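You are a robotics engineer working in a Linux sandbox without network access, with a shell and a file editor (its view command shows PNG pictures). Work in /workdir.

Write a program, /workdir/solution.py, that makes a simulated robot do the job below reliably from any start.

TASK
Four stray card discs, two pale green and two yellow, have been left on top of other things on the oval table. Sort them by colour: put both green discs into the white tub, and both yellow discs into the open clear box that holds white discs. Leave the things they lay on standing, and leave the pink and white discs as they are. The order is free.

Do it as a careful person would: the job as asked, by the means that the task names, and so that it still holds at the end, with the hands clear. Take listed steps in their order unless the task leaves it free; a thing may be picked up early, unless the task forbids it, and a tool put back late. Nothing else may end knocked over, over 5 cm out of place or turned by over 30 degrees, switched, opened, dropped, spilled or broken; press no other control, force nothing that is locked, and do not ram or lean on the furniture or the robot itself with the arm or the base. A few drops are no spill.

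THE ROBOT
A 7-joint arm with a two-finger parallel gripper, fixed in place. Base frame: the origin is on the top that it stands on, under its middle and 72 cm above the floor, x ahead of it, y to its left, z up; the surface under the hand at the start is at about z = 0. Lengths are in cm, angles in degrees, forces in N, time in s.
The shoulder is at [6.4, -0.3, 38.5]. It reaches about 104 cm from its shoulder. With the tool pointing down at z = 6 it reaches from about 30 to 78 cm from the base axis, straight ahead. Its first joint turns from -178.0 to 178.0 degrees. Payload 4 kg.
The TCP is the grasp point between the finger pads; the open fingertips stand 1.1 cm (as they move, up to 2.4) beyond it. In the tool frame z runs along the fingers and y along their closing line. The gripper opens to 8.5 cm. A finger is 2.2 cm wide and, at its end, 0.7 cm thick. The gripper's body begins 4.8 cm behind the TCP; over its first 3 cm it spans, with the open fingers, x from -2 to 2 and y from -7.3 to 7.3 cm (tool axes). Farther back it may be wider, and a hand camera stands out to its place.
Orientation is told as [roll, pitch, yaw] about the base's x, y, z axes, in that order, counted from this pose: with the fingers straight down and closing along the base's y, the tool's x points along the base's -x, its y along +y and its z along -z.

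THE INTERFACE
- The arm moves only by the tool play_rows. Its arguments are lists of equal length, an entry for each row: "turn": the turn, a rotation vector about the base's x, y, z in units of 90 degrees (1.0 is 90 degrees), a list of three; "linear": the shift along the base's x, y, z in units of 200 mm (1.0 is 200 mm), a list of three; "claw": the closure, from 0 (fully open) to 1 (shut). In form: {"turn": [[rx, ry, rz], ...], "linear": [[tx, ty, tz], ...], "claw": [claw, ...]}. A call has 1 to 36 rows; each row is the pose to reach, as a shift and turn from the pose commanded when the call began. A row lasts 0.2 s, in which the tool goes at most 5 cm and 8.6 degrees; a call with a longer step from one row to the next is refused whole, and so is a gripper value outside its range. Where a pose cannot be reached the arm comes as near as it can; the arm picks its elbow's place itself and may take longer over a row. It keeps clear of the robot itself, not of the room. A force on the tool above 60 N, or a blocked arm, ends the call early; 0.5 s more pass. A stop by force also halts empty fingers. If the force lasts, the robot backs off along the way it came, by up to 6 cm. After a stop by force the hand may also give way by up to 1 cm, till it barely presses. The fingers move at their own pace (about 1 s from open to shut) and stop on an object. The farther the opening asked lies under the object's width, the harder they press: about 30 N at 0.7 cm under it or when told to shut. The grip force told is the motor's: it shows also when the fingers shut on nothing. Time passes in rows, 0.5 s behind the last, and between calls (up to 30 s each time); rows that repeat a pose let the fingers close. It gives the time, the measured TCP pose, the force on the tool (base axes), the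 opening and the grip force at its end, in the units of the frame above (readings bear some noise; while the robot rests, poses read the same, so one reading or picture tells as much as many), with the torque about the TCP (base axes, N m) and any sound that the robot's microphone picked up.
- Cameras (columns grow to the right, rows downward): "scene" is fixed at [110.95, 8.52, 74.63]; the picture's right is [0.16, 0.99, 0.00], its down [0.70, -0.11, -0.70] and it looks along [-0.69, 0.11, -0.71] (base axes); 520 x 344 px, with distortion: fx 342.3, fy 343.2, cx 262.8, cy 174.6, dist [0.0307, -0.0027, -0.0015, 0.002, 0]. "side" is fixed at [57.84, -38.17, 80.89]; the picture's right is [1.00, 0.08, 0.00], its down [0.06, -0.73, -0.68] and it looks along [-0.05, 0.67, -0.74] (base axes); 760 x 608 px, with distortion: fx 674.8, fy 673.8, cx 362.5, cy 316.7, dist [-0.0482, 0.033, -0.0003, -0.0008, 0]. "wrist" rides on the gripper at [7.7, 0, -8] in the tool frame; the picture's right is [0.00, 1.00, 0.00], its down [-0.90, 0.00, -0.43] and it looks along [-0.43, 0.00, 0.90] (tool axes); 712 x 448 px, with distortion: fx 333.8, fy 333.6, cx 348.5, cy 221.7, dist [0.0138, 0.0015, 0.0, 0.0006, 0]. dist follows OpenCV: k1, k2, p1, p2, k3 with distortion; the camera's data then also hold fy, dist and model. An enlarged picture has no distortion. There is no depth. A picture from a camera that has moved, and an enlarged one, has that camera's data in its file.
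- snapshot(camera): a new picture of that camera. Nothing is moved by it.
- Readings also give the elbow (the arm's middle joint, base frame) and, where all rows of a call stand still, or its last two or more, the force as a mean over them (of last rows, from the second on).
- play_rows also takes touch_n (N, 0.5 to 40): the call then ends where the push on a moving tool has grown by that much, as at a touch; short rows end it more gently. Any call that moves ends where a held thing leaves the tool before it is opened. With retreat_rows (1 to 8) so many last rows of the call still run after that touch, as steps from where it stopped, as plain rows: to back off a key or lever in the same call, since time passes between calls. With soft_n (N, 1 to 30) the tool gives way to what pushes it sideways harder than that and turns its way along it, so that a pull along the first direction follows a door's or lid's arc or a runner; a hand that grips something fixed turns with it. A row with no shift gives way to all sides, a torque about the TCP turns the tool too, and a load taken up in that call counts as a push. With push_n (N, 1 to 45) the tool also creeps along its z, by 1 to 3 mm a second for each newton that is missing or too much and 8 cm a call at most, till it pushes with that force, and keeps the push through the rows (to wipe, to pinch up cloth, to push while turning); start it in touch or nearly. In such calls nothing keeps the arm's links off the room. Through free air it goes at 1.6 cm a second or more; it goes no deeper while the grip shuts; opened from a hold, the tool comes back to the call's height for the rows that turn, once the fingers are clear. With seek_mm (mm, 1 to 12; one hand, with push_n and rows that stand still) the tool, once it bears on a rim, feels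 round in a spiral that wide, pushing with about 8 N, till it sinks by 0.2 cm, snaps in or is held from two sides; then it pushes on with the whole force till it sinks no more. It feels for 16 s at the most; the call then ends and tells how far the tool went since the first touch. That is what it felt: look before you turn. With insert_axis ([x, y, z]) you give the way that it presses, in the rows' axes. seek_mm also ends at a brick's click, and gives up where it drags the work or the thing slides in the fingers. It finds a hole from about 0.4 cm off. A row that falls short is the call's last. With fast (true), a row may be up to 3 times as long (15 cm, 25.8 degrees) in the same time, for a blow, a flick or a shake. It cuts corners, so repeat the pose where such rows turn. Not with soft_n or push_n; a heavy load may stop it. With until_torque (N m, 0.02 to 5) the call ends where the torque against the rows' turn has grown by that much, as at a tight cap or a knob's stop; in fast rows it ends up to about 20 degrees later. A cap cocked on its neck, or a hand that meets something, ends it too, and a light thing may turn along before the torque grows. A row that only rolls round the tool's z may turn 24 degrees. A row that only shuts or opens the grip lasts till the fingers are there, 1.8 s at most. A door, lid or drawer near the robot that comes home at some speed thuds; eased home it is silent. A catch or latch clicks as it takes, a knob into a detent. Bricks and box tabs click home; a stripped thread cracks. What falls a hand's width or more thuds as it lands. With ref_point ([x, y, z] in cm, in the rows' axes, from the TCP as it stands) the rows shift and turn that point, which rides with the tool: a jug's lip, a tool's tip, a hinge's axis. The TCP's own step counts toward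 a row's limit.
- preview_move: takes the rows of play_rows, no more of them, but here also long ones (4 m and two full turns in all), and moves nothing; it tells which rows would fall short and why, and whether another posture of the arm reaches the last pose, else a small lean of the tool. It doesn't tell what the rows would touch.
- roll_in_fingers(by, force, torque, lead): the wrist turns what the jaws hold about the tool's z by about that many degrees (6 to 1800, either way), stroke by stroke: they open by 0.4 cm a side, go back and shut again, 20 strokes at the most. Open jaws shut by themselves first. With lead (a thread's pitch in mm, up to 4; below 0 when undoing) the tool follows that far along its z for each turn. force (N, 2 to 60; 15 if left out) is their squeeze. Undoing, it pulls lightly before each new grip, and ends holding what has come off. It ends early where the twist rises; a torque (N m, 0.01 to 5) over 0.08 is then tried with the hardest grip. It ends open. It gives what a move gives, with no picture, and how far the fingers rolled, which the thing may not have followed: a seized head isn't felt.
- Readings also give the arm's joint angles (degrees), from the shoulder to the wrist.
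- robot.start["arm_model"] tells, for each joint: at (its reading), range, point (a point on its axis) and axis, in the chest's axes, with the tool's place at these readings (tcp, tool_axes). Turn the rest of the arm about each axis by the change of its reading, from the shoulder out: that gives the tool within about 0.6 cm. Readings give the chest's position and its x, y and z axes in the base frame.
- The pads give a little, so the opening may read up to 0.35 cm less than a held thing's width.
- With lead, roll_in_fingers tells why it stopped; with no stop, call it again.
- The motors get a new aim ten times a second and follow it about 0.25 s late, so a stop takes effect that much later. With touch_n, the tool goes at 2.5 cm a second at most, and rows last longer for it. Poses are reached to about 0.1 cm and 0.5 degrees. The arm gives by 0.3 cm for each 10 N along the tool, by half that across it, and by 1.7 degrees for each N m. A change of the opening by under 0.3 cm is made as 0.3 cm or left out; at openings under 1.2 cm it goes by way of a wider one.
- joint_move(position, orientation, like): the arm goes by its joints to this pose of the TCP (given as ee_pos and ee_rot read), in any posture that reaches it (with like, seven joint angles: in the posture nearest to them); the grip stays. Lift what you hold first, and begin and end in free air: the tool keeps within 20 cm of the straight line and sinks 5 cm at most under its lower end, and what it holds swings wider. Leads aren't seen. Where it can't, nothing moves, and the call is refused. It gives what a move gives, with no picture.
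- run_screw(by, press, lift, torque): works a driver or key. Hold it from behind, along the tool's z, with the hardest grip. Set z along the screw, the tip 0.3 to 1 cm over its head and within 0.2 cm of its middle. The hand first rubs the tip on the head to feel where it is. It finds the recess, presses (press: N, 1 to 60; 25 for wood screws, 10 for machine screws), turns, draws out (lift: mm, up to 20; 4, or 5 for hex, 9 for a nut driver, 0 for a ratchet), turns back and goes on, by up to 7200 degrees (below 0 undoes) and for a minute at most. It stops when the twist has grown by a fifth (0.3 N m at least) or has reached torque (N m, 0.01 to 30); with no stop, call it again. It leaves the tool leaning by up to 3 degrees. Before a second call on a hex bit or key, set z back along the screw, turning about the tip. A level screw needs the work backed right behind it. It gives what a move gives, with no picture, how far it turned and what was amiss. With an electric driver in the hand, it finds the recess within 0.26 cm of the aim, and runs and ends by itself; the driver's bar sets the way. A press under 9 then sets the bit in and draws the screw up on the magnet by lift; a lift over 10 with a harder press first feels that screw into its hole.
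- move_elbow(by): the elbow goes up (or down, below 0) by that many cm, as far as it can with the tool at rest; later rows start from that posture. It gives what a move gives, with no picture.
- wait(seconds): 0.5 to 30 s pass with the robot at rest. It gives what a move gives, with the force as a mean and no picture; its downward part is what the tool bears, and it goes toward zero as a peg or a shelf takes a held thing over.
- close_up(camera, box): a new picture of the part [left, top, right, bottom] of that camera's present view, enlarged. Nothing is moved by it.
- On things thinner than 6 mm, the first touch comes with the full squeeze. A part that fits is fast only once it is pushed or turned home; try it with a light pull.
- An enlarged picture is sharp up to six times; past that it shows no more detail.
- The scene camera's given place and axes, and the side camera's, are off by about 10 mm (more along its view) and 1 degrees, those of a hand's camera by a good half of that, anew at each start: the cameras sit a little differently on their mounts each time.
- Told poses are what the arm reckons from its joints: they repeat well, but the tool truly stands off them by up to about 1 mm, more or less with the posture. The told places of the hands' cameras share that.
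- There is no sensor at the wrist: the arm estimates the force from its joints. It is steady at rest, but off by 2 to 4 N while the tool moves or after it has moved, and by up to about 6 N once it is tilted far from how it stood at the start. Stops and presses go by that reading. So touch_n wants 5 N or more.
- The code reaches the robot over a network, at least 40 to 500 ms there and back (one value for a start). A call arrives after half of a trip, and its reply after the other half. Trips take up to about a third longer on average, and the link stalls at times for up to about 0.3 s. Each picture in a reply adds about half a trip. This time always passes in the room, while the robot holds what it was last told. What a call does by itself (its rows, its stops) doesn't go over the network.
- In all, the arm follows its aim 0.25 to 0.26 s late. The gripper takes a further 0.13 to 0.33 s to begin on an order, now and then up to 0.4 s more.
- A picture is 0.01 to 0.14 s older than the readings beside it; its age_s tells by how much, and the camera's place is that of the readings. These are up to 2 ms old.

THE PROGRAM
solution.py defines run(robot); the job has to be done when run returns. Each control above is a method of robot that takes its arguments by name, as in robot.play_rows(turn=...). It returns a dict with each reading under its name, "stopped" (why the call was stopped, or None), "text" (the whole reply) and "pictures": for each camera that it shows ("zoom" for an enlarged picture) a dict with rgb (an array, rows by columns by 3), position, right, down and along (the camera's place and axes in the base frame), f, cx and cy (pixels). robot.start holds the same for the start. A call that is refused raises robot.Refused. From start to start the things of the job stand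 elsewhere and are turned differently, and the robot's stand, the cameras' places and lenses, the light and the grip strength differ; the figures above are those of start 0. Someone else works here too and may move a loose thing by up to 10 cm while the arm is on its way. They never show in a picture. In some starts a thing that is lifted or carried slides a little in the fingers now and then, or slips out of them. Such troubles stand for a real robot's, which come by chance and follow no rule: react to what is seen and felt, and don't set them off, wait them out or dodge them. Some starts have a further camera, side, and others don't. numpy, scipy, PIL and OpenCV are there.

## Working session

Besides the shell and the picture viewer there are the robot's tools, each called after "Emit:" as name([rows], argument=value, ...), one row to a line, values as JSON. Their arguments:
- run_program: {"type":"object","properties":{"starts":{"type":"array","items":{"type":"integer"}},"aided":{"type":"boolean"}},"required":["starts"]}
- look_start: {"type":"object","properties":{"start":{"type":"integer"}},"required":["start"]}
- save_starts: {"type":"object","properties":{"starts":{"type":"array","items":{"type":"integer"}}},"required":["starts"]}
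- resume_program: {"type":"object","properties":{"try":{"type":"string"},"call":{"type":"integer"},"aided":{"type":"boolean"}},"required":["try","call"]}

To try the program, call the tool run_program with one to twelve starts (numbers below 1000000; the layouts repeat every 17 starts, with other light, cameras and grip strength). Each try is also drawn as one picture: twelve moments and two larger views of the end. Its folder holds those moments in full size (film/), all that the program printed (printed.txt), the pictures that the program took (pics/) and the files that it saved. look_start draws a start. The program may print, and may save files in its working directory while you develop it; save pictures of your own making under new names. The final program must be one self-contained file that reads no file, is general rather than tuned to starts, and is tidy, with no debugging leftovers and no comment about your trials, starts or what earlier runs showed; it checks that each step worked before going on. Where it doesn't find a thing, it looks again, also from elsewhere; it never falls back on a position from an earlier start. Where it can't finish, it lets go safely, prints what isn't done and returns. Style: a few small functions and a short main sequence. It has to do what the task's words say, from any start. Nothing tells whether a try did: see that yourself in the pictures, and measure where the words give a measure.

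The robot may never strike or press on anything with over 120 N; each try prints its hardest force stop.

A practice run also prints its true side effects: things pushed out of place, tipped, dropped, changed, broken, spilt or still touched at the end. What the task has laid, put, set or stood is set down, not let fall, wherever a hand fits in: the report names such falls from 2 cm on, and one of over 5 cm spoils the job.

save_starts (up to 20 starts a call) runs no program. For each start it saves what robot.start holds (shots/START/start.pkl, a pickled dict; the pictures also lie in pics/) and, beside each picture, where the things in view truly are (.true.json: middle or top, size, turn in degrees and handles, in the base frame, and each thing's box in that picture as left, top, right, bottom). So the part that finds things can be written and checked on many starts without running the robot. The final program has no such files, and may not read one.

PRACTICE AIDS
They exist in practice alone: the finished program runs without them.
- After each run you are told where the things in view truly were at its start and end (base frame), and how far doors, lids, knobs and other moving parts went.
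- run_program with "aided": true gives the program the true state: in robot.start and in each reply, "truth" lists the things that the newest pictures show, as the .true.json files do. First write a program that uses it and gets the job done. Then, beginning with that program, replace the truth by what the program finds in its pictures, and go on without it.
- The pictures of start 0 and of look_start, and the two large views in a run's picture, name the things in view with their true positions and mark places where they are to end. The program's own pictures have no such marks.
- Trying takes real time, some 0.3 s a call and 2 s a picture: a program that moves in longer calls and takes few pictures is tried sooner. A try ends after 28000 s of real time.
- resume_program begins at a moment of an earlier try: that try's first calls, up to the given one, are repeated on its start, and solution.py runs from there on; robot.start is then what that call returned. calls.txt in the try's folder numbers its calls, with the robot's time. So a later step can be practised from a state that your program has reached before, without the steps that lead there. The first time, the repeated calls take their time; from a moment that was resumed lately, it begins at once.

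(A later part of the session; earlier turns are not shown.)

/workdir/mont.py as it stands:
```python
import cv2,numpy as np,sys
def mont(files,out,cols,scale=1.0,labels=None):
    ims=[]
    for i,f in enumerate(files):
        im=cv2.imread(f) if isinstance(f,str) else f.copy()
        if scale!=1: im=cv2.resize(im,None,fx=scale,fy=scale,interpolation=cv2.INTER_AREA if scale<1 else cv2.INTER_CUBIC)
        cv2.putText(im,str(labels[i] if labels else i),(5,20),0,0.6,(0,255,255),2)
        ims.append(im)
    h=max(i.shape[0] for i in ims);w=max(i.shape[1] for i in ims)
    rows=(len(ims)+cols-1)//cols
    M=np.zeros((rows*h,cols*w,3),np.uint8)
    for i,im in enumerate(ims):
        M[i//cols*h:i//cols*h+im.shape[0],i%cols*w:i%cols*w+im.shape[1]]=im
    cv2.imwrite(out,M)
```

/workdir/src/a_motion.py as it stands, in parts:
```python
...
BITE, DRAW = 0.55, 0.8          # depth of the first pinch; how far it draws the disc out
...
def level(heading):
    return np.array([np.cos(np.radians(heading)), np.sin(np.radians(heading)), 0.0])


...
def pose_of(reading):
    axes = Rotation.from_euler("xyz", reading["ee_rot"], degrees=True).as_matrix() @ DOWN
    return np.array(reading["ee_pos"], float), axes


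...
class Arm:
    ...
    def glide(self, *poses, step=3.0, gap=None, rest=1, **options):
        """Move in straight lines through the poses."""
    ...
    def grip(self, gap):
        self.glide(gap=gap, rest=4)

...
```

View /workdir/m1.png

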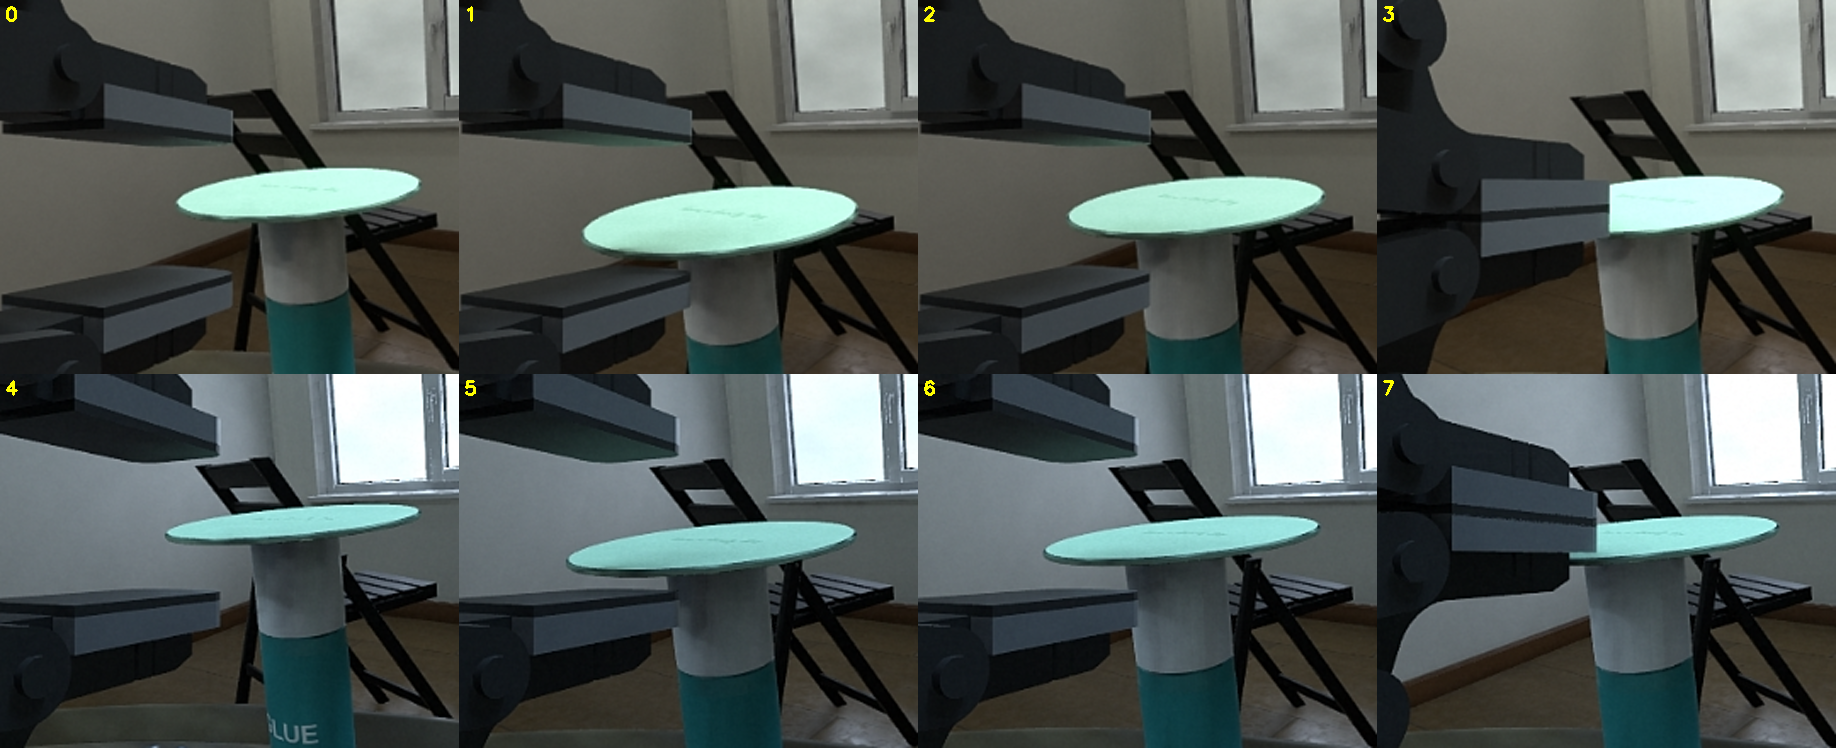

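Emit:
resume_program(try="runs/008_start12", call=56, aided=true)

```text
start 12: the program ran to its end; ended at 98 s after 9 calls; force stops 0; side effects: card disc was let fall 3 cm into its place; picture: runs/009_start12/film.png
truly, at the start (base frame, cm): card disc middle [72.1, 22.6, 6.3], turned -45.0 degrees; purple-seal clip box middle [53.2, -1.3, 3.4], turned -39.0 degrees; card disc middle [61.2, 27.9, 7.1], turned -45.0 degrees; card disc middle [52.7, 35.7, 6.7], turned -45.0 degrees; storage tub middle [26.3, 44.6, 5.8], turned -32.0 degrees; card disc middle [49.9, 47.7, 9.8], turned -45.0 degrees; glue stick cap middle [49.9, 47.7, 8.3], turned -45.0 degrees; card disc middle [35.4, 31.3, 0.2], turned -109.0 degrees; card disc middle [31.3, 29.4, 0.1], turned -43.0 degrees; card disc middle [25.8, 41.4, 0.4], turned 134.0 degrees; card disc middle [24.4, 28.2, 0.1], turned -118.0 degrees; card disc middle [34.2, 23.6, 0.6], turned -29.0 degrees; card disc middle [29.8, 23.8, 0.3], turned 13.0 degrees; card disc middle [36.8, 25.5, 0.2], turned 115.0 degrees; card disc middle [33.9, 22.0, 0.5], turned 176.0 degrees; card disc middle [24.0, 22.5, 0.3], turned 55.0 degrees
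truly, at the end (base frame, cm): card disc middle [54.3, -2.1, 1.3], turned -112.0 degrees; purple-seal clip box middle [53.2, -1.3, 3.4], turned -39.0 degrees; card disc middle [60.5, 27.0, 7.0], turned -51.0 degrees; card disc middle [52.7, 35.7, 6.7], turned -45.0 degrees; storage tub middle [26.3, 44.6, 5.8], turned -32.0 degrees; card disc middle [49.9, 47.7, 9.8], turned -45.0 degrees; ball of twine middle [61.3, 28.1, 3.5], turned -45.0 degrees; card disc middle [48.8, 23.7, 0.3], turned -126.0 degrees; card disc middle [54.3, 14.9, 0.2], turned -90.0 degrees; flask cup middle [53.0, 36.1, 3.3], turned -45.0 degrees; card disc middle [45.0, 22.4, 0.2], turned -82.0 degrees; card disc middle [45.7, 19.1, 0.1], turned -180.0 degrees; card disc middle [49.7, 11.7, 0.2], turned 63.0 degrees; purple lid two-dot clip middle [63.6, 12.6, 0.9], turned to -5.0 degrees (shut 90.0, open 0.0); card disc middle [42.9, 17.7, 0.3], turned 47.0 degrees; dial middle [72.1, 22.6, 4.8], turned to 0.0 degrees (shut 0.0, open 355.0)
truly, parts that move: dial turns from 0 (shut) to 355 (open) degrees: 0 at the start, 0 to 0 on the way, 0 at the end; purple lid one-dot clip turns from 90 (shut) to 0 (open) degrees: -4 at the start, -4 to -4 on the way, -4 at the end; purple lid two-dot clip turns from 90 (shut) to 0 (open) degrees: -5 at the start, -5 to -5 on the way, -5 at the end; purple lid four-dot clip turns from 90 (shut) to 0 (open) degrees: 6 at the start, 6 to 6 on the way, 6 at the end; purple lid three-dot clip turns from 90 (shut) to 0 (open) degrees: 12 at the start, 12 to 12 on the way, 12 at the end
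93.7 [57.11 24.86  8.32] 0.13 21.0 [array([ 0.05, -0.01,  4.75])]
94.7 [57.11 24.85 10.34] 0.13 20.8 [array([0.06, 0.07, 4.74])]
95.8 [56.28 24.21 11.46] 0.13 20.8 [array([0.07, 0.05, 4.79])]
96.8 [55.54 23.55 12.61] 0.43 0.0 [array([ 0.03, -1.91,  5.84])]
the arm stopped short (stopped in row 1: the held thing left the tool; the commanded pose is now the measured one)
97.8 [54.87 23.12 13.53] 0.0 22.5 []
```

```bash
cd /workdir; grep -E ' (20[5-9]|21[0-4])\.[0-9] s' runs/008_start4/calls.txt
```

```text
109 205.1 s play_rows
110 205.5 s snapshot
111 208.2 s play_rows
112 209.9 s play_rows
113 212.2 s play_rows
114 214.1 s play_rows
115 214.7 s snapshot
```

```bash
cd /workdir; cat > src/c_exp.py <<'E'
class A(Arm):
    def __init__(s, robot):
        s.robot, s.reading = robot, robot.start
        s.pose, s.gap = pose_of(robot.start), 0
def run(robot):
    arm = A(robot)
    p0, R0 = arm.pose
    heading = np.degrees(np.arctan2(R0[1, 2], R0[0, 2])); ahead = level(heading)
    def show():
        r = robot.close_up(camera="wrist", box=[250, 160, 450, 360]); p, R = pose_of(arm.reading)
        print(arm.reading["time"], p, arm.reading["finger_gap"], arm.reading["grip_force"], [((np.array(t["centre"]) - p) @ R, t["tilt"]) for t in r["truth"] if t["name"] == "card disc" and np.linalg.norm(np.array(t["centre"]) - p) < 7.5])
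    show()
    arm.glide((arm.pose[0] - ahead * DRAW, arm.pose[1]), step=0.3); show()
    for g in (0.5, 1.2, 1.9, 2.6):
        arm.grip(g); show()
E
cat src/a_motion.py src/b_plan.py src/c_aided.py src/c_exp.py > solution.py
```

```text
(no output)
```

Emit:
resume_program(try="runs/008_start4", call=111, aided=true)

```text
start 4: the program ran to its end; ended at 221 s after 11 calls; force stops 0; side effects: none; picture: runs/010_start4/film.png
truly, at the start (base frame, cm): card disc middle [72.1, 22.7, 6.3], turned -45.0 degrees; purple-seal clip box middle [53.2, -1.3, 3.4], turned -39.0 degrees; card disc middle [61.2, 28.0, 7.1], turned -45.0 degrees; card disc middle [52.7, 35.7, 6.7], turned -45.0 degrees; storage tub middle [26.2, 44.6, 5.8], turned -32.0 degrees; card disc middle [49.8, 47.7, 9.8], turned -45.0 degrees; card disc middle [25.8, 41.4, 0.4], turned 134.0 degrees; card disc middle [26.6, 49.5, 0.4], turned 140.0 degrees
truly, at the end (base frame, cm): card disc middle [54.1, -2.1, 1.2], turned -112.0 degrees; purple-seal clip box middle [53.2, -1.3, 3.4], turned -39.0 degrees; card disc middle [54.6, -2.1, 1.4], turned -122.0 degrees; card disc middle [28.0, 47.0, 0.5], turned -71.0 degrees; storage tub middle [26.2, 44.6, 5.8], turned -32.0 degrees; card disc middle [49.8, 47.8, 9.8], turned -45.0 degrees; glue stick cap middle [49.8, 47.7, 8.3], turned -45.0 degrees; glue stick middle [49.8, 47.7, 4.5], turned -45.0 degrees; flask cup middle [53.1, 36.1, 3.3], turned -45.0 degrees; card disc middle [35.3, 31.3, 0.2], turned -109.0 degrees; card disc middle [48.8, 23.7, 0.3], turned -126.0 degrees; ball of twine middle [61.3, 28.1, 3.5], turned -45.0 degrees; card disc middle [36.8, 25.5, 0.2], turned 115.0 degrees; card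 disc middle [45.0, 22.4, 0.2], turned -82.0 degrees; card disc middle [31.3, 29.4, 0.1], turned -43.0 degrees; card disc middle [25.8, 41.4, 0.4], turned 134.0 degrees
truly, parts that move: dial turns from 0 (shut) to 355 (open) degrees: 0 at the start, 0 to 0 on the way, 0 at the end; purple lid one-dot clip turns from 90 (shut) to 0 (open) degrees: -4 at the start, -4 to -4 on the way, -4 at the end; purple lid two-dot clip turns from 90 (shut) to 0 (open) degrees: -5 at the start, -5 to -5 on the way, -5 at the end; purple lid four-dot clip turns from 90 (shut) to 0 (open) degrees: 6 at the start, 6 to 6 on the way, 6 at the end; purple lid three-dot clip turns from 90 (shut) to 0 (open) degrees: 12 at the start, 12 to 12 on the way, 12 at the end
208.2 [47.09 43.43 11.14] 0.15 28.4 [(array([0.03, 0.14, 5.32]), 12)]
210.4 [46.65 42.73 11.15] 0.12 29.1 [(array([ 0.06, -0.04,  5.3 ]), 10)]
212.6 [46.65 42.74 11.13] 0.48 0.0 [(array([-0.06,  0.18,  6.1 ]), 0)]
215.2 [46.66 42.74 11.14] 1.2 0.1 [(array([-0.06,  0.19,  6.1 ]), 0)]
217.5 [46.66 42.74 11.14] 1.89 0.0 [(array([-0.06,  0.19,  6.1 ]), 0)]
219.9 [46.66 42.74 11.14] 2.61 0.2 [(array([-0.06,  0.19,  6.1 ]), 0)]
```

```bash
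cd /workdir; python3 -c "
from mont import *
import glob
d=sorted(glob.glob('runs/*'))[-1]
z=sorted(glob.glob(d+'/pics/*zoom*.png'))
mont([cv2.rotate(cv2.imread(f),cv2.ROTATE_90_CLOCKWISE) for f in z],'m2.png',3,0.8)
"
```

```text
(no output)
```

View /workdir/m2.png

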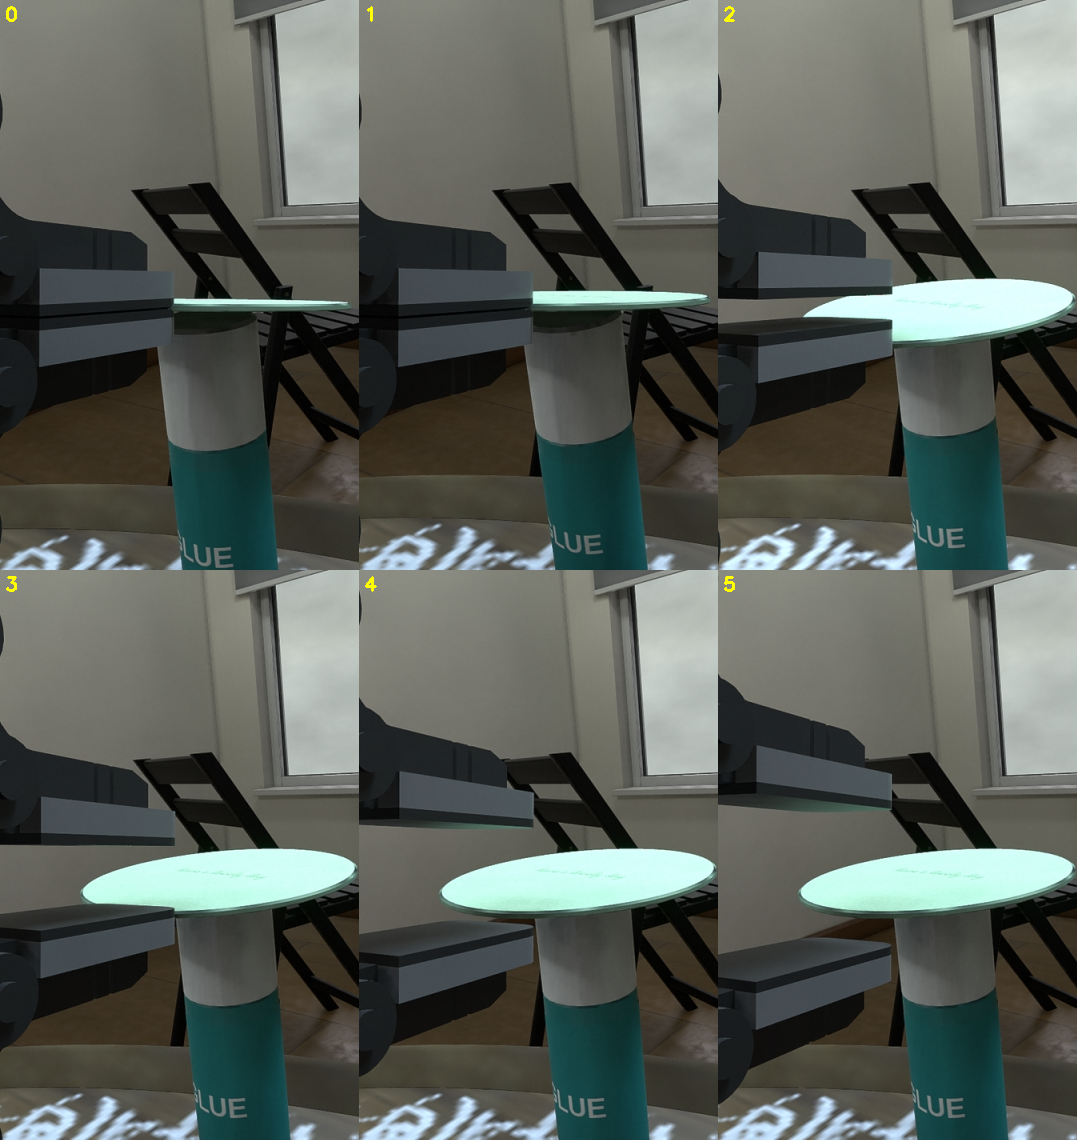

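```bash
cd /workdir && ls && cat src/a_motion.py
```

```text
base.py
e1.py
e2.py
e3.py
e4.py
hand.py
kin.py
lastlog.sh
m1.png
m2.png
m3.png
m4.png
m5.png
mont.py
pics
runs
shots
solution.py
src
start0
t1.py
t2.py
t3.py
"""Sort the stray card discs: green ones into the white tub, yellow ones into the clear box.

A disc is pinched by its faces where it overhangs the thing it lies on, stood on its edge in its
bin and then let down flat along a finger. Lengths are in cm, angles in degrees.
"""
import itertools

import cv2
import numpy as np
from scipy import ndimage
from scipy.optimize import least_squares, minimize
from scipy.spatial.transform import Rotation

RADIUS, THICK = 3.5, 0.14       # of a disc
TIP = 2.4                       # the nearly shut fingertips stand this far beyond the TCP
OPEN = 2.6                      # finger opening for taking and leaving a disc
DIP = 11                        # the fingers point this far below the level when they take a disc
BITE, DRAW = 0.55, 0.8          # depth of the first pinch; how far it draws the disc out
UP = np.array([0.0, 0.0, 1.0])
DOWN = np.diag([-1.0, 1.0, -1.0])


class Trouble(Exception):
    """A step did not work."""


# ---------------------------------------------------------------- the arm

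def turn(axis, angle):
    return Rotation.from_rotvec(np.radians(angle) * np.asarray(axis, float)).as_matrix()


def level(heading):
    return np.array([np.cos(np.radians(heading)), np.sin(np.radians(heading)), 0.0])


def tool_axes(heading, dip, roll):
    """Fingers toward heading, dip below the level; at roll 90 or 270 one lies above the other."""
    return turn(UP, heading) @ turn([0, 1, 0], dip - 90) @ DOWN @ turn(UP, roll)


def pose_of(reading):
    axes = Rotation.from_euler("xyz", reading["ee_rot"], degrees=True).as_matrix() @ DOWN
    return np.array(reading["ee_pos"], float), axes


def between(a, b, step, angle=7.0):
    """Poses from a (left out) to b, at most step and angle apart."""
    spin = Rotation.from_matrix(b[1] @ a[1].T).as_rotvec()
    n = int(np.ceil(max(np.linalg.norm(b[0] - a[0]) / step, np.degrees(np.linalg.norm(spin)) / angle, 1)))
    return [(a[0] + (b[0] - a[0]) * t, Rotation.from_rotvec(spin * t).as_matrix() @ a[1])
            for t in np.arange(1, n + 1) / n]


class Arm:
    def __init__(self, robot):
        self.robot, self.reading = robot, robot.start
        self.pose, self.gap = pose_of(robot.start), robot.start["finger_gap"]
        model = robot.start["arm_model"]
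        chest, origin = np.array(robot.start["chest axes"]), np.array(robot.start["chest position"])
        self.zero, self.limits = np.array(model["at"]), np.array(model["range"]).T
        self.pivots, self.axes = model["point"] @ chest + origin, model["axis"] @ chest
        self.home = model["tcp"] @ chest + origin, (model["tool_axes"] @ chest).T

    @property
    def joints(self):
        return np.array(self.reading["joint angles"], float)

    def bearing(self, point):
        return np.degrees(np.arctan2(*(point - self.pivots[0])[1::-1]))

    def forward(self, joints):
        """The tool's pose, and a point on each joint's axis with that axis."""
        spin, shift, pivots, axes = np.eye(3), np.zeros(3), [], []
        turns = Rotation.from_rotvec(self.axes * np.radians(joints - self.zero)[:, None]).as_matrix()
        for own, pivot, axis in zip(turns, self.pivots, self.axes):
            pivots.append(spin @ pivot + shift)
            axes.append(spin @ axis)
            shift, spin = shift + spin @ (pivot - own @ pivot), spin @ own
        return (spin @ self.home[0] + shift, spin @ self.home[1]), np.array(pivots), np.array(axes)

    def inverse(self, pose, joints):
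        """Joint angles near the given ones that reach the pose well inside their limits, or None."""
        low, high = self.limits[0] + 4, self.limits[1] - 4
        for _ in range(50):
            (place, axes), pivots, spins = self.forward(joints)
            error = np.r_[pose[0] - place, 30 * Rotation.from_matrix(pose[1] @ axes.T).as_rotvec()]
            if np.linalg.norm(error) < 0.05:
                return joints
            error *= min(1, 15 / np.linalg.norm(error))
            jacobian = np.vstack([np.cross(spins, place - pivots).T, 30 * spins.T])
            for _ in range(2):
                step = np.degrees(jacobian.T @ np.linalg.solve(jacobian @ jacobian.T + np.eye(6), error))
                jacobian = jacobian * ((joints + step > low) & (joints + step < high))
            joints = np.clip(joints + step, low, high)
        return None

    def posture(self, pose):
        """Elbow-up joint angles for the pose, or None."""
        wrist = pose[0] - 31 * pose[1][:, 2]
        dip = np.degrees(np.arcsin(np.clip(-pose[1][2, 2], -1, 1)))
        for twist in (0, 60, -60):
            seed = np.array([self.bearing(wrist), 65 - 0.7 * (wrist[2] - 20), 0, 105, twist, 1.6 * dip - 90, 0])
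            axes = self.forward(seed)[0][1]
            seed[6] = -np.degrees(Rotation.from_matrix(axes.T @ pose[1]).as_rotvec()[2])
            joints = self.inverse(pose, np.clip(seed, *self.limits))
            if joints is not None and abs(joints[2]) < 50:
                return joints
        return None

    def glide(self, *poses, step=3.0, gap=None, rest=1, **options):
        """Move in straight lines through the poses."""
        self.gap = self.gap if gap is None else gap
        rows = [self.pose]
        for pose in poses:
            rows += between(rows[-1], pose, step)
        rows = rows[1:] + rows[-1:] * rest
        for first in range(0, len(rows), 36):
            part, (place, axes) = rows[first:first + 36], self.pose
            self.reading = self.robot.play_rows(
                turn=[(Rotation.from_matrix(a @ axes.T).as_rotvec() / (np.pi / 2)).tolist() for _, a in part],
                linear=[((p - place) / 20).tolist() for p, _ in part],
                claw=[float(np.clip(1 - self.gap / 8.5, 0, 1))] * len(part), **options)
            self.arrive(part[-1])

    def grip(self, gap):
        self.glide(gap=gap, rest=4)

    def swing(self, pose, joints):
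        """Move by the joints."""
        angles = Rotation.from_matrix(pose[1] @ DOWN).as_euler("xyz", degrees=True)
        try:
            self.reading = self.robot.joint_move(position=pose[0].tolist(), orientation=angles.tolist(),
                                                 like=joints.tolist())
        except self.robot.Refused as refusal:
            raise Trouble(f"the arm refused a move ({refusal})")
        self.arrive(pose)

    def arrive(self, pose):
        reached = pose_of(self.reading)
        debug("  t%.1f" % self.reading["time"], reached[0], reached[0] - pose[0], self.reading["contact_force"], self.reading["finger_gap"], self.joints.round(), self.reading["stopped"] or "")  #DEV
        if self.reading["stopped"] or np.linalg.norm(reached[0] - pose[0]) > 1:
            self.pose = reached
            raise Trouble(f"the arm stopped short ({self.reading['stopped']})")
        self.pose = pose

    def holds(self):
        """Whether the shut fingers have a card between them."""
        return self.gap == 0 and 0.05 < self.reading["finger_gap"] < 0.5
```

```bash
cd /workdir && cat src/b_plan.py
```

```text
# ---------------------------------------------------------------- keeping clear

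def hand_balls(gap):
    """Spheres (x, y, z, radius) in the tool frame that enclose the hand and wrist."""
    half = gap / 2
    finger = [(0.7, half + 0.2, 2.0, 0.5), (0.5, half + 0.7, 1.0, 0.8), (0.5, half + 0.8, -0.2, 0.9),
              (0.8, half + 1.0, -1.6, 1.2), (1.0, half + 0.8, -4.0, 1.3)]
    knuckle = (5.8 + 0.25 * half, -6.7 - 0.6 * half)
    finger += [(0.7, y, z, 0.85) for y, z in np.linspace((half + 2.3, -2.6), knuckle, 5)]
    balls = [(sx * x, sy * y, z, r) for x, y, z, r in finger for sx in (-1, 1) for sy in (-1, 1)]
    balls += [(0, 0, z, 4.4) for z in (-9.5, -12, -15, -18, -21, -24, -27)] + [(0, 0, -31, 5.5)]
    balls += [(8.3, 0, -9.7, 2.0), (5.5, 0, -10.8, 1.3), (-5.5, 0, -9.8, 2.1)]
    balls += [(5.8, y, -15.5, 2.4) for y in (-3, 0, 3)]
    return np.array(balls)


HAND = hand_balls(OPEN)


def balls_at(pose, balls=HAND):
    return np.c_[balls[:, :3] @ pose[1].T + pose[0], balls[:, 3]]


class Bin:
    """An open container with a rounded oblong rim; its x axis runs along its length."""

    def __init__(self, name, length, width, height, corner, taper, filled):
        self.name, self.half = name, np.array([length, width]) / 2
        self.height, self.corner, self.taper, self.filled = height, corner, taper, filled
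        self.rim, self.axes = None, None

    def wall_distance(self, points):
        """Distance to the wall, and how far outside it (below 0: inside) the points lie."""
        local = (points - self.rim) @ self.axes
        over = np.abs(local[:, :2]) - self.half + self.corner
        outside = np.linalg.norm(np.maximum(over, 0), axis=1) + np.minimum(over.max(axis=1), 0) - self.corner
        outside = outside + 0.2 - self.taper * np.minimum(local[:, 2], 0)
        return np.hypot(outside, np.maximum(local[:, 2], 0)) - 0.2, outside

    def on_floor(self, x, y):
        """A point on top of what lies in the bin."""
        return self.rim + self.axes @ [x, y, self.filled - self.height]


def clearance(scene, balls):
    """The least distance of the spheres from the bins, the discs' supports and the robot's stand."""
    points, radii = balls[:, :3], balls[:, 3]
    gaps = [np.linalg.norm(np.maximum(np.abs(points - [0, 0, 0]) - [17, 30, 12], 0), axis=1)]
    gaps += [b.wall_distance(points)[0] for b in scene.bins.values() if b.rim is not None]
    for top in scene.supports:
        beside = np.linalg.norm(points[:, :2] - top[:2], axis=1) - 4.0
        gaps.append(np.hypot(np.maximum(beside, 0), np.maximum(points[:, 2] - top[2], 0)))
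    return float(np.min(np.array(gaps) - radii))


def arm_balls(arm, joints):
    pose, pivots, _ = arm.forward(joints)
    forearm = np.c_[np.linspace(pivots[3], pivots[5], 7), np.full(7, 5.5)]
    return np.vstack([balls_at(pose), forearm])


def follow(arm, poses, joints):
    """The joint angles at the end of straight moves through the poses, or None."""
    for a, b in zip(poses, poses[1:]):
        for pose in between(a, b, 5, 10):
            before, joints = joints, arm.inverse(pose, joints)
            if joints is None or np.abs(joints - before).max() > 30 or joints[3] > arm.limits[1, 3] - 5:
                return None
    return joints


def travel(arm, scene, pose, joints):
    """Swing through free air to a pose, by way of a high one if the direct way is tight."""
    def room(start, end):
        steps = [arm_balls(arm, q) for q in np.linspace(start, end, 16)[1:-1]]
        return min(min(clearance(scene, b), np.min(b[:, 2] - b[:, 3]) - 3) for b in steps)

    debug("travel room", room(arm.joints, joints))  #DEV
    if room(arm.joints, joints) < 3:
        middle = (arm.joints + joints) / 2
        middle[1] -= 25
        arm.swing(arm.forward(middle)[0], middle)
    arm.swing(pose, joints)


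# ---------------------------------------------------------------- taking a disc

def pinch_pose(centre, heading, roll, bite, under):
    """The lower fingertip lies bite inside the disc's near edge and under below its face."""
    axes = tool_axes(heading, DIP, roll)
    upper = axes[:, 1] * np.sign(axes[2, 1])
    tip = centre - level(heading) * (RADIUS - bite) - UP * (THICK + under)
    return tip - axes[:, 2] * TIP + upper * OPEN / 2, axes


def way_in(centre, heading, roll):
    """Poses from free air to just in front of a disc."""
    return [(centre + UP * 17, tool_axes(heading, 40, roll)),
            pinch_pose(centre, heading, roll, -2.5, -5), pinch_pose(centre, heading, roll, -1.5, 0.5)]


def plan_pinch(arm, scene, centre):
    """The heading and roll with most room round the hand, and the joint angles to begin with."""
    others = scene.without(centre)
    options = []
    for swerve, roll in itertools.product(range(-50, 51, 10), (90, 270)):
        heading = arm.bearing(centre) + swerve
        poses = way_in(centre, heading, roll) + [pinch_pose(centre, heading, roll, BITE, 0.3)]
        room = min(clearance(others, balls_at(p)) for a, b in zip(poses, poses[1:]) for p in between(a, b, 3))
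        options.append((min(room, 2.5) - abs(swerve - 5) / 40, room, heading, roll, poses))
    for _, room, heading, roll, poses in sorted(options, key=lambda o: -o[0]):
        joints = arm.posture(poses[0]) if room > 0.3 else None
        end = None if joints is None else follow(arm, poses, joints)
        if end is not None and clearance(others, arm_balls(arm, end)) > 0.3:
            debug("pinch plan", heading, roll, room, joints, end)  #DEV
            return heading, roll, joints
    raise Trouble("there is no room to reach the disc")


def take(arm, scene, disc):
    """Pinch the disc's overhang, draw it out a little, grip it deeper and lift it."""
    heading, roll, joints = plan_pinch(arm, scene, disc.centre)
    arm.grip(OPEN)
    travel(arm, scene, way_in(disc.centre, heading, roll)[0], joints)
    for stage in (1, 2):
        arm.glide(way_in(disc.centre, heading, roll)[stage], step=2)
        scene.measure(disc)
    centre, ahead = disc.centre, level(heading)
    arm.glide(pinch_pose(centre, heading, roll, BITE, 0.3), step=0.4)
    peek(arm, "in", centre)  #DEV
    arm.grip(0)
    if arm.holds():
        arm.glide((arm.pose[0] - ahead * DRAW, arm.pose[1]), step=0.3)
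        arm.grip(OPEN)
        arm.glide(pinch_pose(centre, heading, roll, BITE - DRAW, 0.45),
                  pinch_pose(centre, heading, roll, BITE - 0.05, 0.42), step=0.3)
        peek(arm, "in2", centre)  #DEV
        arm.grip(0)
    peek(arm, "shut", centre)  #DEV
    arm.glide((arm.pose[0] + UP * 2, arm.pose[1]), step=0.7, rest=0)
    arm.glide(*way_in(centre, heading, roll)[1::-1], step=2)
    peek(arm, "up", centre)  #DEV
    if not arm.holds():
        raise Trouble("the fingers hold no disc")


# ---------------------------------------------------------------- laying it down

REACH = TIP + 2 * RADIUS - BITE - DRAW      # from the TCP to the far edge of a held disc


def lay_poses(foot, heading, roll, dip, last_dip, height):
    """Over the bin; the disc standing on foot; the lower fingertip at height, behind the leaning disc."""
    axes, last_axes = tool_axes(heading, dip, roll), tool_axes(heading, last_dip, roll)
    stand = foot + UP * 0.3 - axes[:, 2] * REACH
    tip = foot - level(heading) * (np.sqrt(4 * RADIUS ** 2 - height ** 2) + 0.6) + UP * height
    upper = np.cross(last_axes[:, 2], np.cross(UP, level(heading)))
    return [(stand + UP * (25 - stand[2]), axes), (stand, axes),
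            (tip - last_axes[:, 2] * TIP + upper * OPEN / 2, last_axes)]


def plan_laying(arm, scene, bin_):
    """Poses that let the disc down as low as the bin's walls allow, and the joint angles to begin with."""
    ring = np.linspace(0, 2 * np.pi, 12, endpoint=False)
    card = np.c_[RADIUS * np.sin(ring), 0 * ring, REACH - RADIUS + RADIUS * np.cos(ring), 0 * ring]
    yaw = np.degrees(np.arctan2(bin_.axes[1, 0], bin_.axes[0, 0]))
    options = []
    for skew, roll, (dip, last_dip), ahead, aside in itertools.product(
            (-30, -15, 0, 15, 30, 150, 165, 180, 195, 210), (90, 270), ((50, 55), (62, 70), (74, 80), (76, 90)),
            (3.5, 4.5, 5.5, 6.5), (-1.5, 0, 1.5)):
        foot = bin_.on_floor(*(level(skew) * ahead + level(skew + 90) * aside)[:2])
        for height in (2, 3, 4, 5):
            poses = lay_poses(foot, yaw + skew, roll, dip, last_dip, height)
            balls = np.vstack([balls_at(poses[1], card), balls_at(poses[1]), balls_at(poses[2])])
            room = np.min(bin_.wall_distance(balls[:, :3])[0] - balls[:, 3])
            options.append((min(room, 1.1) - 0.15 * height - dip / 400, room, poses, (skew, roll, dip, ahead, aside, height)))
    for _, room, poses, info in sorted(options, key=lambda o: -o[0])[:400]:
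        way = poses + [(poses[2][0] + UP * (24 - poses[2][0][2]), poses[2][1])]
        room = min(room, *(clearance(scene, balls_at(p)) for a, b in zip(way, way[1:]) for p in between(a, b, 1.5)))
        joints = arm.posture(poses[0]) if room > 0.5 else None
        if joints is not None and follow(arm, way, joints) is not None:
            debug("lay plan", info, room, joints)  #DEV
            return way, joints
    raise Trouble(f"there is no room to reach into the {bin_.name}")


def lay(arm, scene, bin_):
    """Stand the held disc on its edge in the bin, then let it down along the lower finger."""
    scene.refind(bin_)
    (over, stand, low, out), joints = plan_laying(arm, scene, bin_)
    travel(arm, scene, over, joints)
    peek(arm, "over", over[0])  #DEV
    arm.glide((stand[0] + UP * 2, stand[1]), step=2, rest=0)
    arm.glide(stand, step=0.5)
    peek(arm, "stand", over[0])  #DEV
    arm.grip(OPEN)
    peek(arm, "open", over[0])  #DEV
    arm.glide(low, step=0.6)
    peek(arm, "low", over[0])  #DEV
    arm.glide(out, step=2)
    peek(arm, "out", over[0])  #DEV
```

```bash
cd /workdir && cat src/c_aided.py; cat src/c_exp.py; cat base.py; cat mont.py; cat lastlog.sh; ls runs
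```

```text
np.set_printoptions(precision=2, suppress=True, linewidth=170)
LOG = []
def debug(*a): LOG.append(" ".join(str(x) for x in a))
def peek(arm, name, near):
    r = arm.robot.snapshot(camera="wrist")
    L = [(t["centre"], t.get("tilt")) for t in r["truth"] if t["name"] == "card disc" and np.linalg.norm((np.array(t["centre"]) - near)[:2]) < 9 and t["centre"][2] > 0.45]
    debug("PEEK", name, L)
class Disc:
    def __init__(s, colour, centre): s.colour, s.centre = colour, np.array(centre, float)
class Scene:
    def __init__(s, arm):
        s.arm = arm
        s.bins = {"green": Bin("white tub", 18.7, 15.6, 11.6, 2.0, 0.11, 0.6), "yellow": Bin("clear box", 15.9, 10.4, 6.0, 1.5, 0.12, 1.1)}
        T = arm.robot.start["truth"]
        ds = sorted({tuple(t["centre"]) for t in T if t["name"] == "card disc" and t["centre"][2] > 4})
        ds.sort(key=lambda c: -c[1])
        s.discs = [Disc(c, np.array(d) + [0, 0, 0.06]) for c, d in zip(["green"] * 2 + ["yellow"] * 2, ds)]
        s.supports = [d.centre for d in s.discs]
        s.update(T)
    def update(s, T):
        for t in T:
            if t["name"] == "storage tub":
                b = s.bins["green"]; b.axes = turn(UP, t["yaw"] + 90)
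            elif t["name"] == "purple-seal clip box":
                b = s.bins["yellow"]; b.axes = turn(UP, t["yaw"]) @ turn([0, 1, 0], -t["tilt"])
            else: continue
            rim = np.array(t["centre"]) + b.axes[:, 2] * b.height / 2
            if b.rim is not None and np.linalg.norm(rim - b.rim) > 0.3: print("MOVED", b.name, b.rim, rim, t, s.arm.reading["time"])
            b.rim = rim
    def without(s, c):
        import copy
        o = copy.copy(s); o.supports = [t for t in s.supports if np.linalg.norm((t - c)[:2]) > 3]; return o
    def refind(s, b):
        s.update(s.arm.robot.snapshot(camera="scene")["truth"])
    def measure(s, d):
        T = s.arm.robot.snapshot(camera="wrist")["truth"]
        c = [np.array(t["centre"]) for t in T if t["name"] == "card disc" and t["centre"][2] > 4]
        c = min(c, key=lambda x: np.linalg.norm(x - d.centre)) + [0, 0, 0.06]
        if np.linalg.norm(c - d.centre) > 0.3: print("MOVED disc", d.centre, c)
        if np.linalg.norm(c - d.centre) > 2: raise Trouble("moved")
        d.centre = c
def view_pose(target, axes, dist):
    cam = np.array([7.7, 0, -8.0]); look = np.array([-0.3, 0, 0.954])
    return target - axes @ (cam + look * dist), axes
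def run(robot):
    arm = Arm(robot); scene = Scene(arm)
    try:
        c = np.mean([d.centre for d in scene.discs], axis=0); az = arm.bearing(c)
        mid = c - level(az) * 14; mid[2] = 3
        for tgt, dip, roll, dist in ((mid, 85, 90, 55), (mid, 65, 180, 55), (mid, 85, 270, 55), (c, 50, 270, 30), (c, 50, 180, 32), (c, 50, 90, 30)):
            pose = view_pose(tgt, tool_axes(az, dip, roll), dist); q = arm.posture(pose)
            if q is None: print("no view", dip, roll); continue
            travel(arm, scene, pose, q); robot.snapshot(camera="wrist")
        for d in scene.discs[::-1]:
            try:
                take(arm, scene, d); lay(arm, scene, scene.bins[d.colour])
            except Trouble as e:
                print("TROUBLE", e, arm.reading["time"]); debug("TROUBLE", e, arm.reading["text"])
                robot.snapshot(camera="scene")
                arm.glide((arm.pose[0] + UP * 8, arm.pose[1]))
    finally:
        open("log.txt", "w").write("\n".join(LOG))
class A(Arm):
    def __init__(s, robot):
        s.robot, s.reading = robot, robot.start
        s.pose, s.gap = pose_of(robot.start), 0
def run(robot):
    arm = A(robot)
    p0, R0 = arm.pose
    heading = np.degrees(np.arctan2(R0[1, 2], R0[0, 2])); ahead = level(heading)
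    def show():
        r = robot.close_up(camera="wrist", box=[250, 160, 450, 360]); p, R = pose_of(arm.reading)
        print(arm.reading["time"], p, arm.reading["finger_gap"], arm.reading["grip_force"], [((np.array(t["centre"]) - p) @ R, t["tilt"]) for t in r["truth"] if t["name"] == "card disc" and np.linalg.norm(np.array(t["centre"]) - p) < 7.5])
    show()
    arm.glide((arm.pose[0] - ahead * DRAW, arm.pose[1]), step=0.3); show()
    for g in (0.5, 1.2, 1.9, 2.6):
        arm.grip(g); show()
import numpy as np, cv2, pickle
from scipy.spatial.transform import Rotation as Rot, Slerp
np.set_printoptions(precision=2,suppress=True,linewidth=160)
DOWN=np.diag([-1.,1.,-1.])
def rot_of(r): return Rot.from_euler('xyz',r['ee_rot'],degrees=True).as_matrix()@DOWN
def rpy(R): return Rot.from_matrix(R@DOWN).as_euler('xyz',degrees=True)
def axis(a,deg): return Rot.from_rotvec(np.radians(deg)*np.asarray(a,float)/np.linalg.norm(a)).as_matrix()
def tool(az,dip,roll=0):
    # tool z heads az, dips below the level by dip; roll 0: camera under/behind, closing line level
    return axis([0,0,1],az)@axis([0,1,0],dip-90)@DOWN@axis([0,0,1],roll)
class Arm:
    def __init__(s,robot):
        s.robot=robot; s.last=robot.start; s.p=np.array(s.last['ee_pos'],float); s.R=rot_of(s.last)
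        s.gap=s.last['finger_gap']; s.n=0
    def rows(s,way,step,turn):
        out=[];p,R,g=s.p,s.R,s.gap
        for q,Q,h in way:
            q=p if q is None else np.asarray(q,float); Q=R if Q is None else Q; h=g if h is None else h
            v=Rot.from_matrix(Q@R.T).as_rotvec()
            n=int(max(1,np.ceil(np.linalg.norm(q-p)/step),np.ceil(np.degrees(np.linalg.norm(v))/turn)))
            for i in range(1,n+1):
                out.append((p+(q-p)*i/n,Rot.from_rotvec(v*i/n).as_matrix()@R,g+(h-g)*i/n))
            p,R,g=q,Q,h
        return out
    def args(s,rows):
        return dict(turn=[(Rot.from_matrix(R@s.R.T).as_rotvec()/(np.pi/2)).tolist() for p,R,g in rows],
            linear=[((p-s.p)/20).tolist() for p,R,g in rows],claw=[float(np.clip(1-g/8.5,0,1)) for p,R,g in rows])
    def path(s,way,step=3.5,turn=7,hold=1,**kw):
        rows=s.rows(way,step,turn); rows+=[rows[-1]]*hold
        for i in range(0,len(rows),36):
            c=rows[i:i+36]
            r=s.last=s.robot.play_rows(**s.args(c),**kw)
            s.p,s.R,s.gap=c[-1]
            if r['stopped']:
                s.p=np.array(r['ee_pos'],float); s.R=rot_of(r); break
        s.say()
        return r
    def go(s,p=None,R=None,gap=None,**kw): return s.path([(p,R,gap)],**kw)
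    def say(s):
        r=s.last
        print(f"t{r['time']:.1f} p",np.array(r['ee_pos']),'err',np.array(r['ee_pos'])-s.p,'%.1f'%np.degrees(Rot.from_matrix(rot_of(r)@s.R.T).magnitude()),'F',r['contact_force'],'gap',r['finger_gap'],r['grip_force'],'q',r['joint angles'],r['stopped'] or '')
    def jm(s,p,R,like=None):
        kw={} if like is None else dict(like=list(like))
        r=s.last=s.robot.joint_move(position=list(map(float,p)),orientation=list(map(float,rpy(R))),**kw)
        s.p=np.array(p,float); s.R=R; s.say(); return r
    def zoom(s,cam,P,half,name=None):
        pic=s.robot.start['pictures'][cam] if cam!='wrist' else s.robot.snapshot(camera='wrist')['pictures']['wrist']
        u,v=project(pic,P); H,W=pic['rgb'].shape[:2]
        hw=half*pic['f']/np.linalg.norm(np.array(P)-pic['position']); hh=hw*H/W
        r=s.robot.close_up(camera=cam,box=[int(max(0,u-hw)),int(max(0,v-hh)),int(min(W,u+hw)),int(min(H,v+hh))])
        return r
def project(pic,P):
    d=np.asarray(P,float)-pic['position']; z=d@pic['along']; x=d@pic['right']/z; y=d@pic['down']/z
    if pic.get('dist') is not None:
        k1,k2,p1,p2,k3=pic['dist']; r2=x*x+y*y; f=1+k1*r2+k2*r2**2+k3*r2**3
        x,y=x*f+2*p1*x*y+p2*(r2+2*x*x),y*f+p1*(r2+2*y*y)+2*p2*x*y
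    return np.stack([pic['cx']+pic['f']*x,pic['cy']+pic.get('fy',pic['f'])*y],-1)
def truth(r,near=None,rad=8):
    T=r.get('truth')
    if T is None: return []
    if isinstance(T,dict): T=[t for v in T.values() for t in (v['things'] if isinstance(v,dict) else v)]
    out=[]
    for t in T:
        if near is None or np.linalg.norm((np.array(t['centre'])-near)[:2])<rad:
            k=(t['name'],t['centre'],t.get('yaw'),t.get('tilt'),t.get('foot_top_z'))
            if k not in out: out.append(k)
    return out
def head(az): return np.array([np.cos(np.radians(az)),np.sin(np.radians(az)),0])
UP=np.array([0,0,1.])
import cv2,numpy as np,sys
def mont(files,out,cols,scale=1.0,labels=None):
    ims=[]
    for i,f in enumerate(files):
        im=cv2.imread(f) if isinstance(f,str) else f.copy()
        if scale!=1: im=cv2.resize(im,None,fx=scale,fy=scale,interpolation=cv2.INTER_AREA if scale<1 else cv2.INTER_CUBIC)
        cv2.putText(im,str(labels[i] if labels else i),(5,20),0,0.6,(0,255,255),2)
        ims.append(im)
    h=max(i.shape[0] for i in ims);w=max(i.shape[1] for i in ims)
    rows=(len(ims)+cols-1)//cols
    M=np.zeros((rows*h,cols*w,3),np.uint8)
    for i,im in enumerate(ims):
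        M[i//cols*h:i//cols*h+im.shape[0],i%cols*w:i%cols*w+im.shape[1]]=im
    cv2.imwrite(out,M)
cat $(ls -d runs/*/ | tail -1)printed.txt
002_start2
003_start1
004_start1
005_start1
006_start1
007_start1
008_start0
008_start10
008_start11
008_start12
008_start2
008_start3
008_start4
008_start5
008_start6
008_start7
008_start8
008_start9
009_start12
010_start4
```

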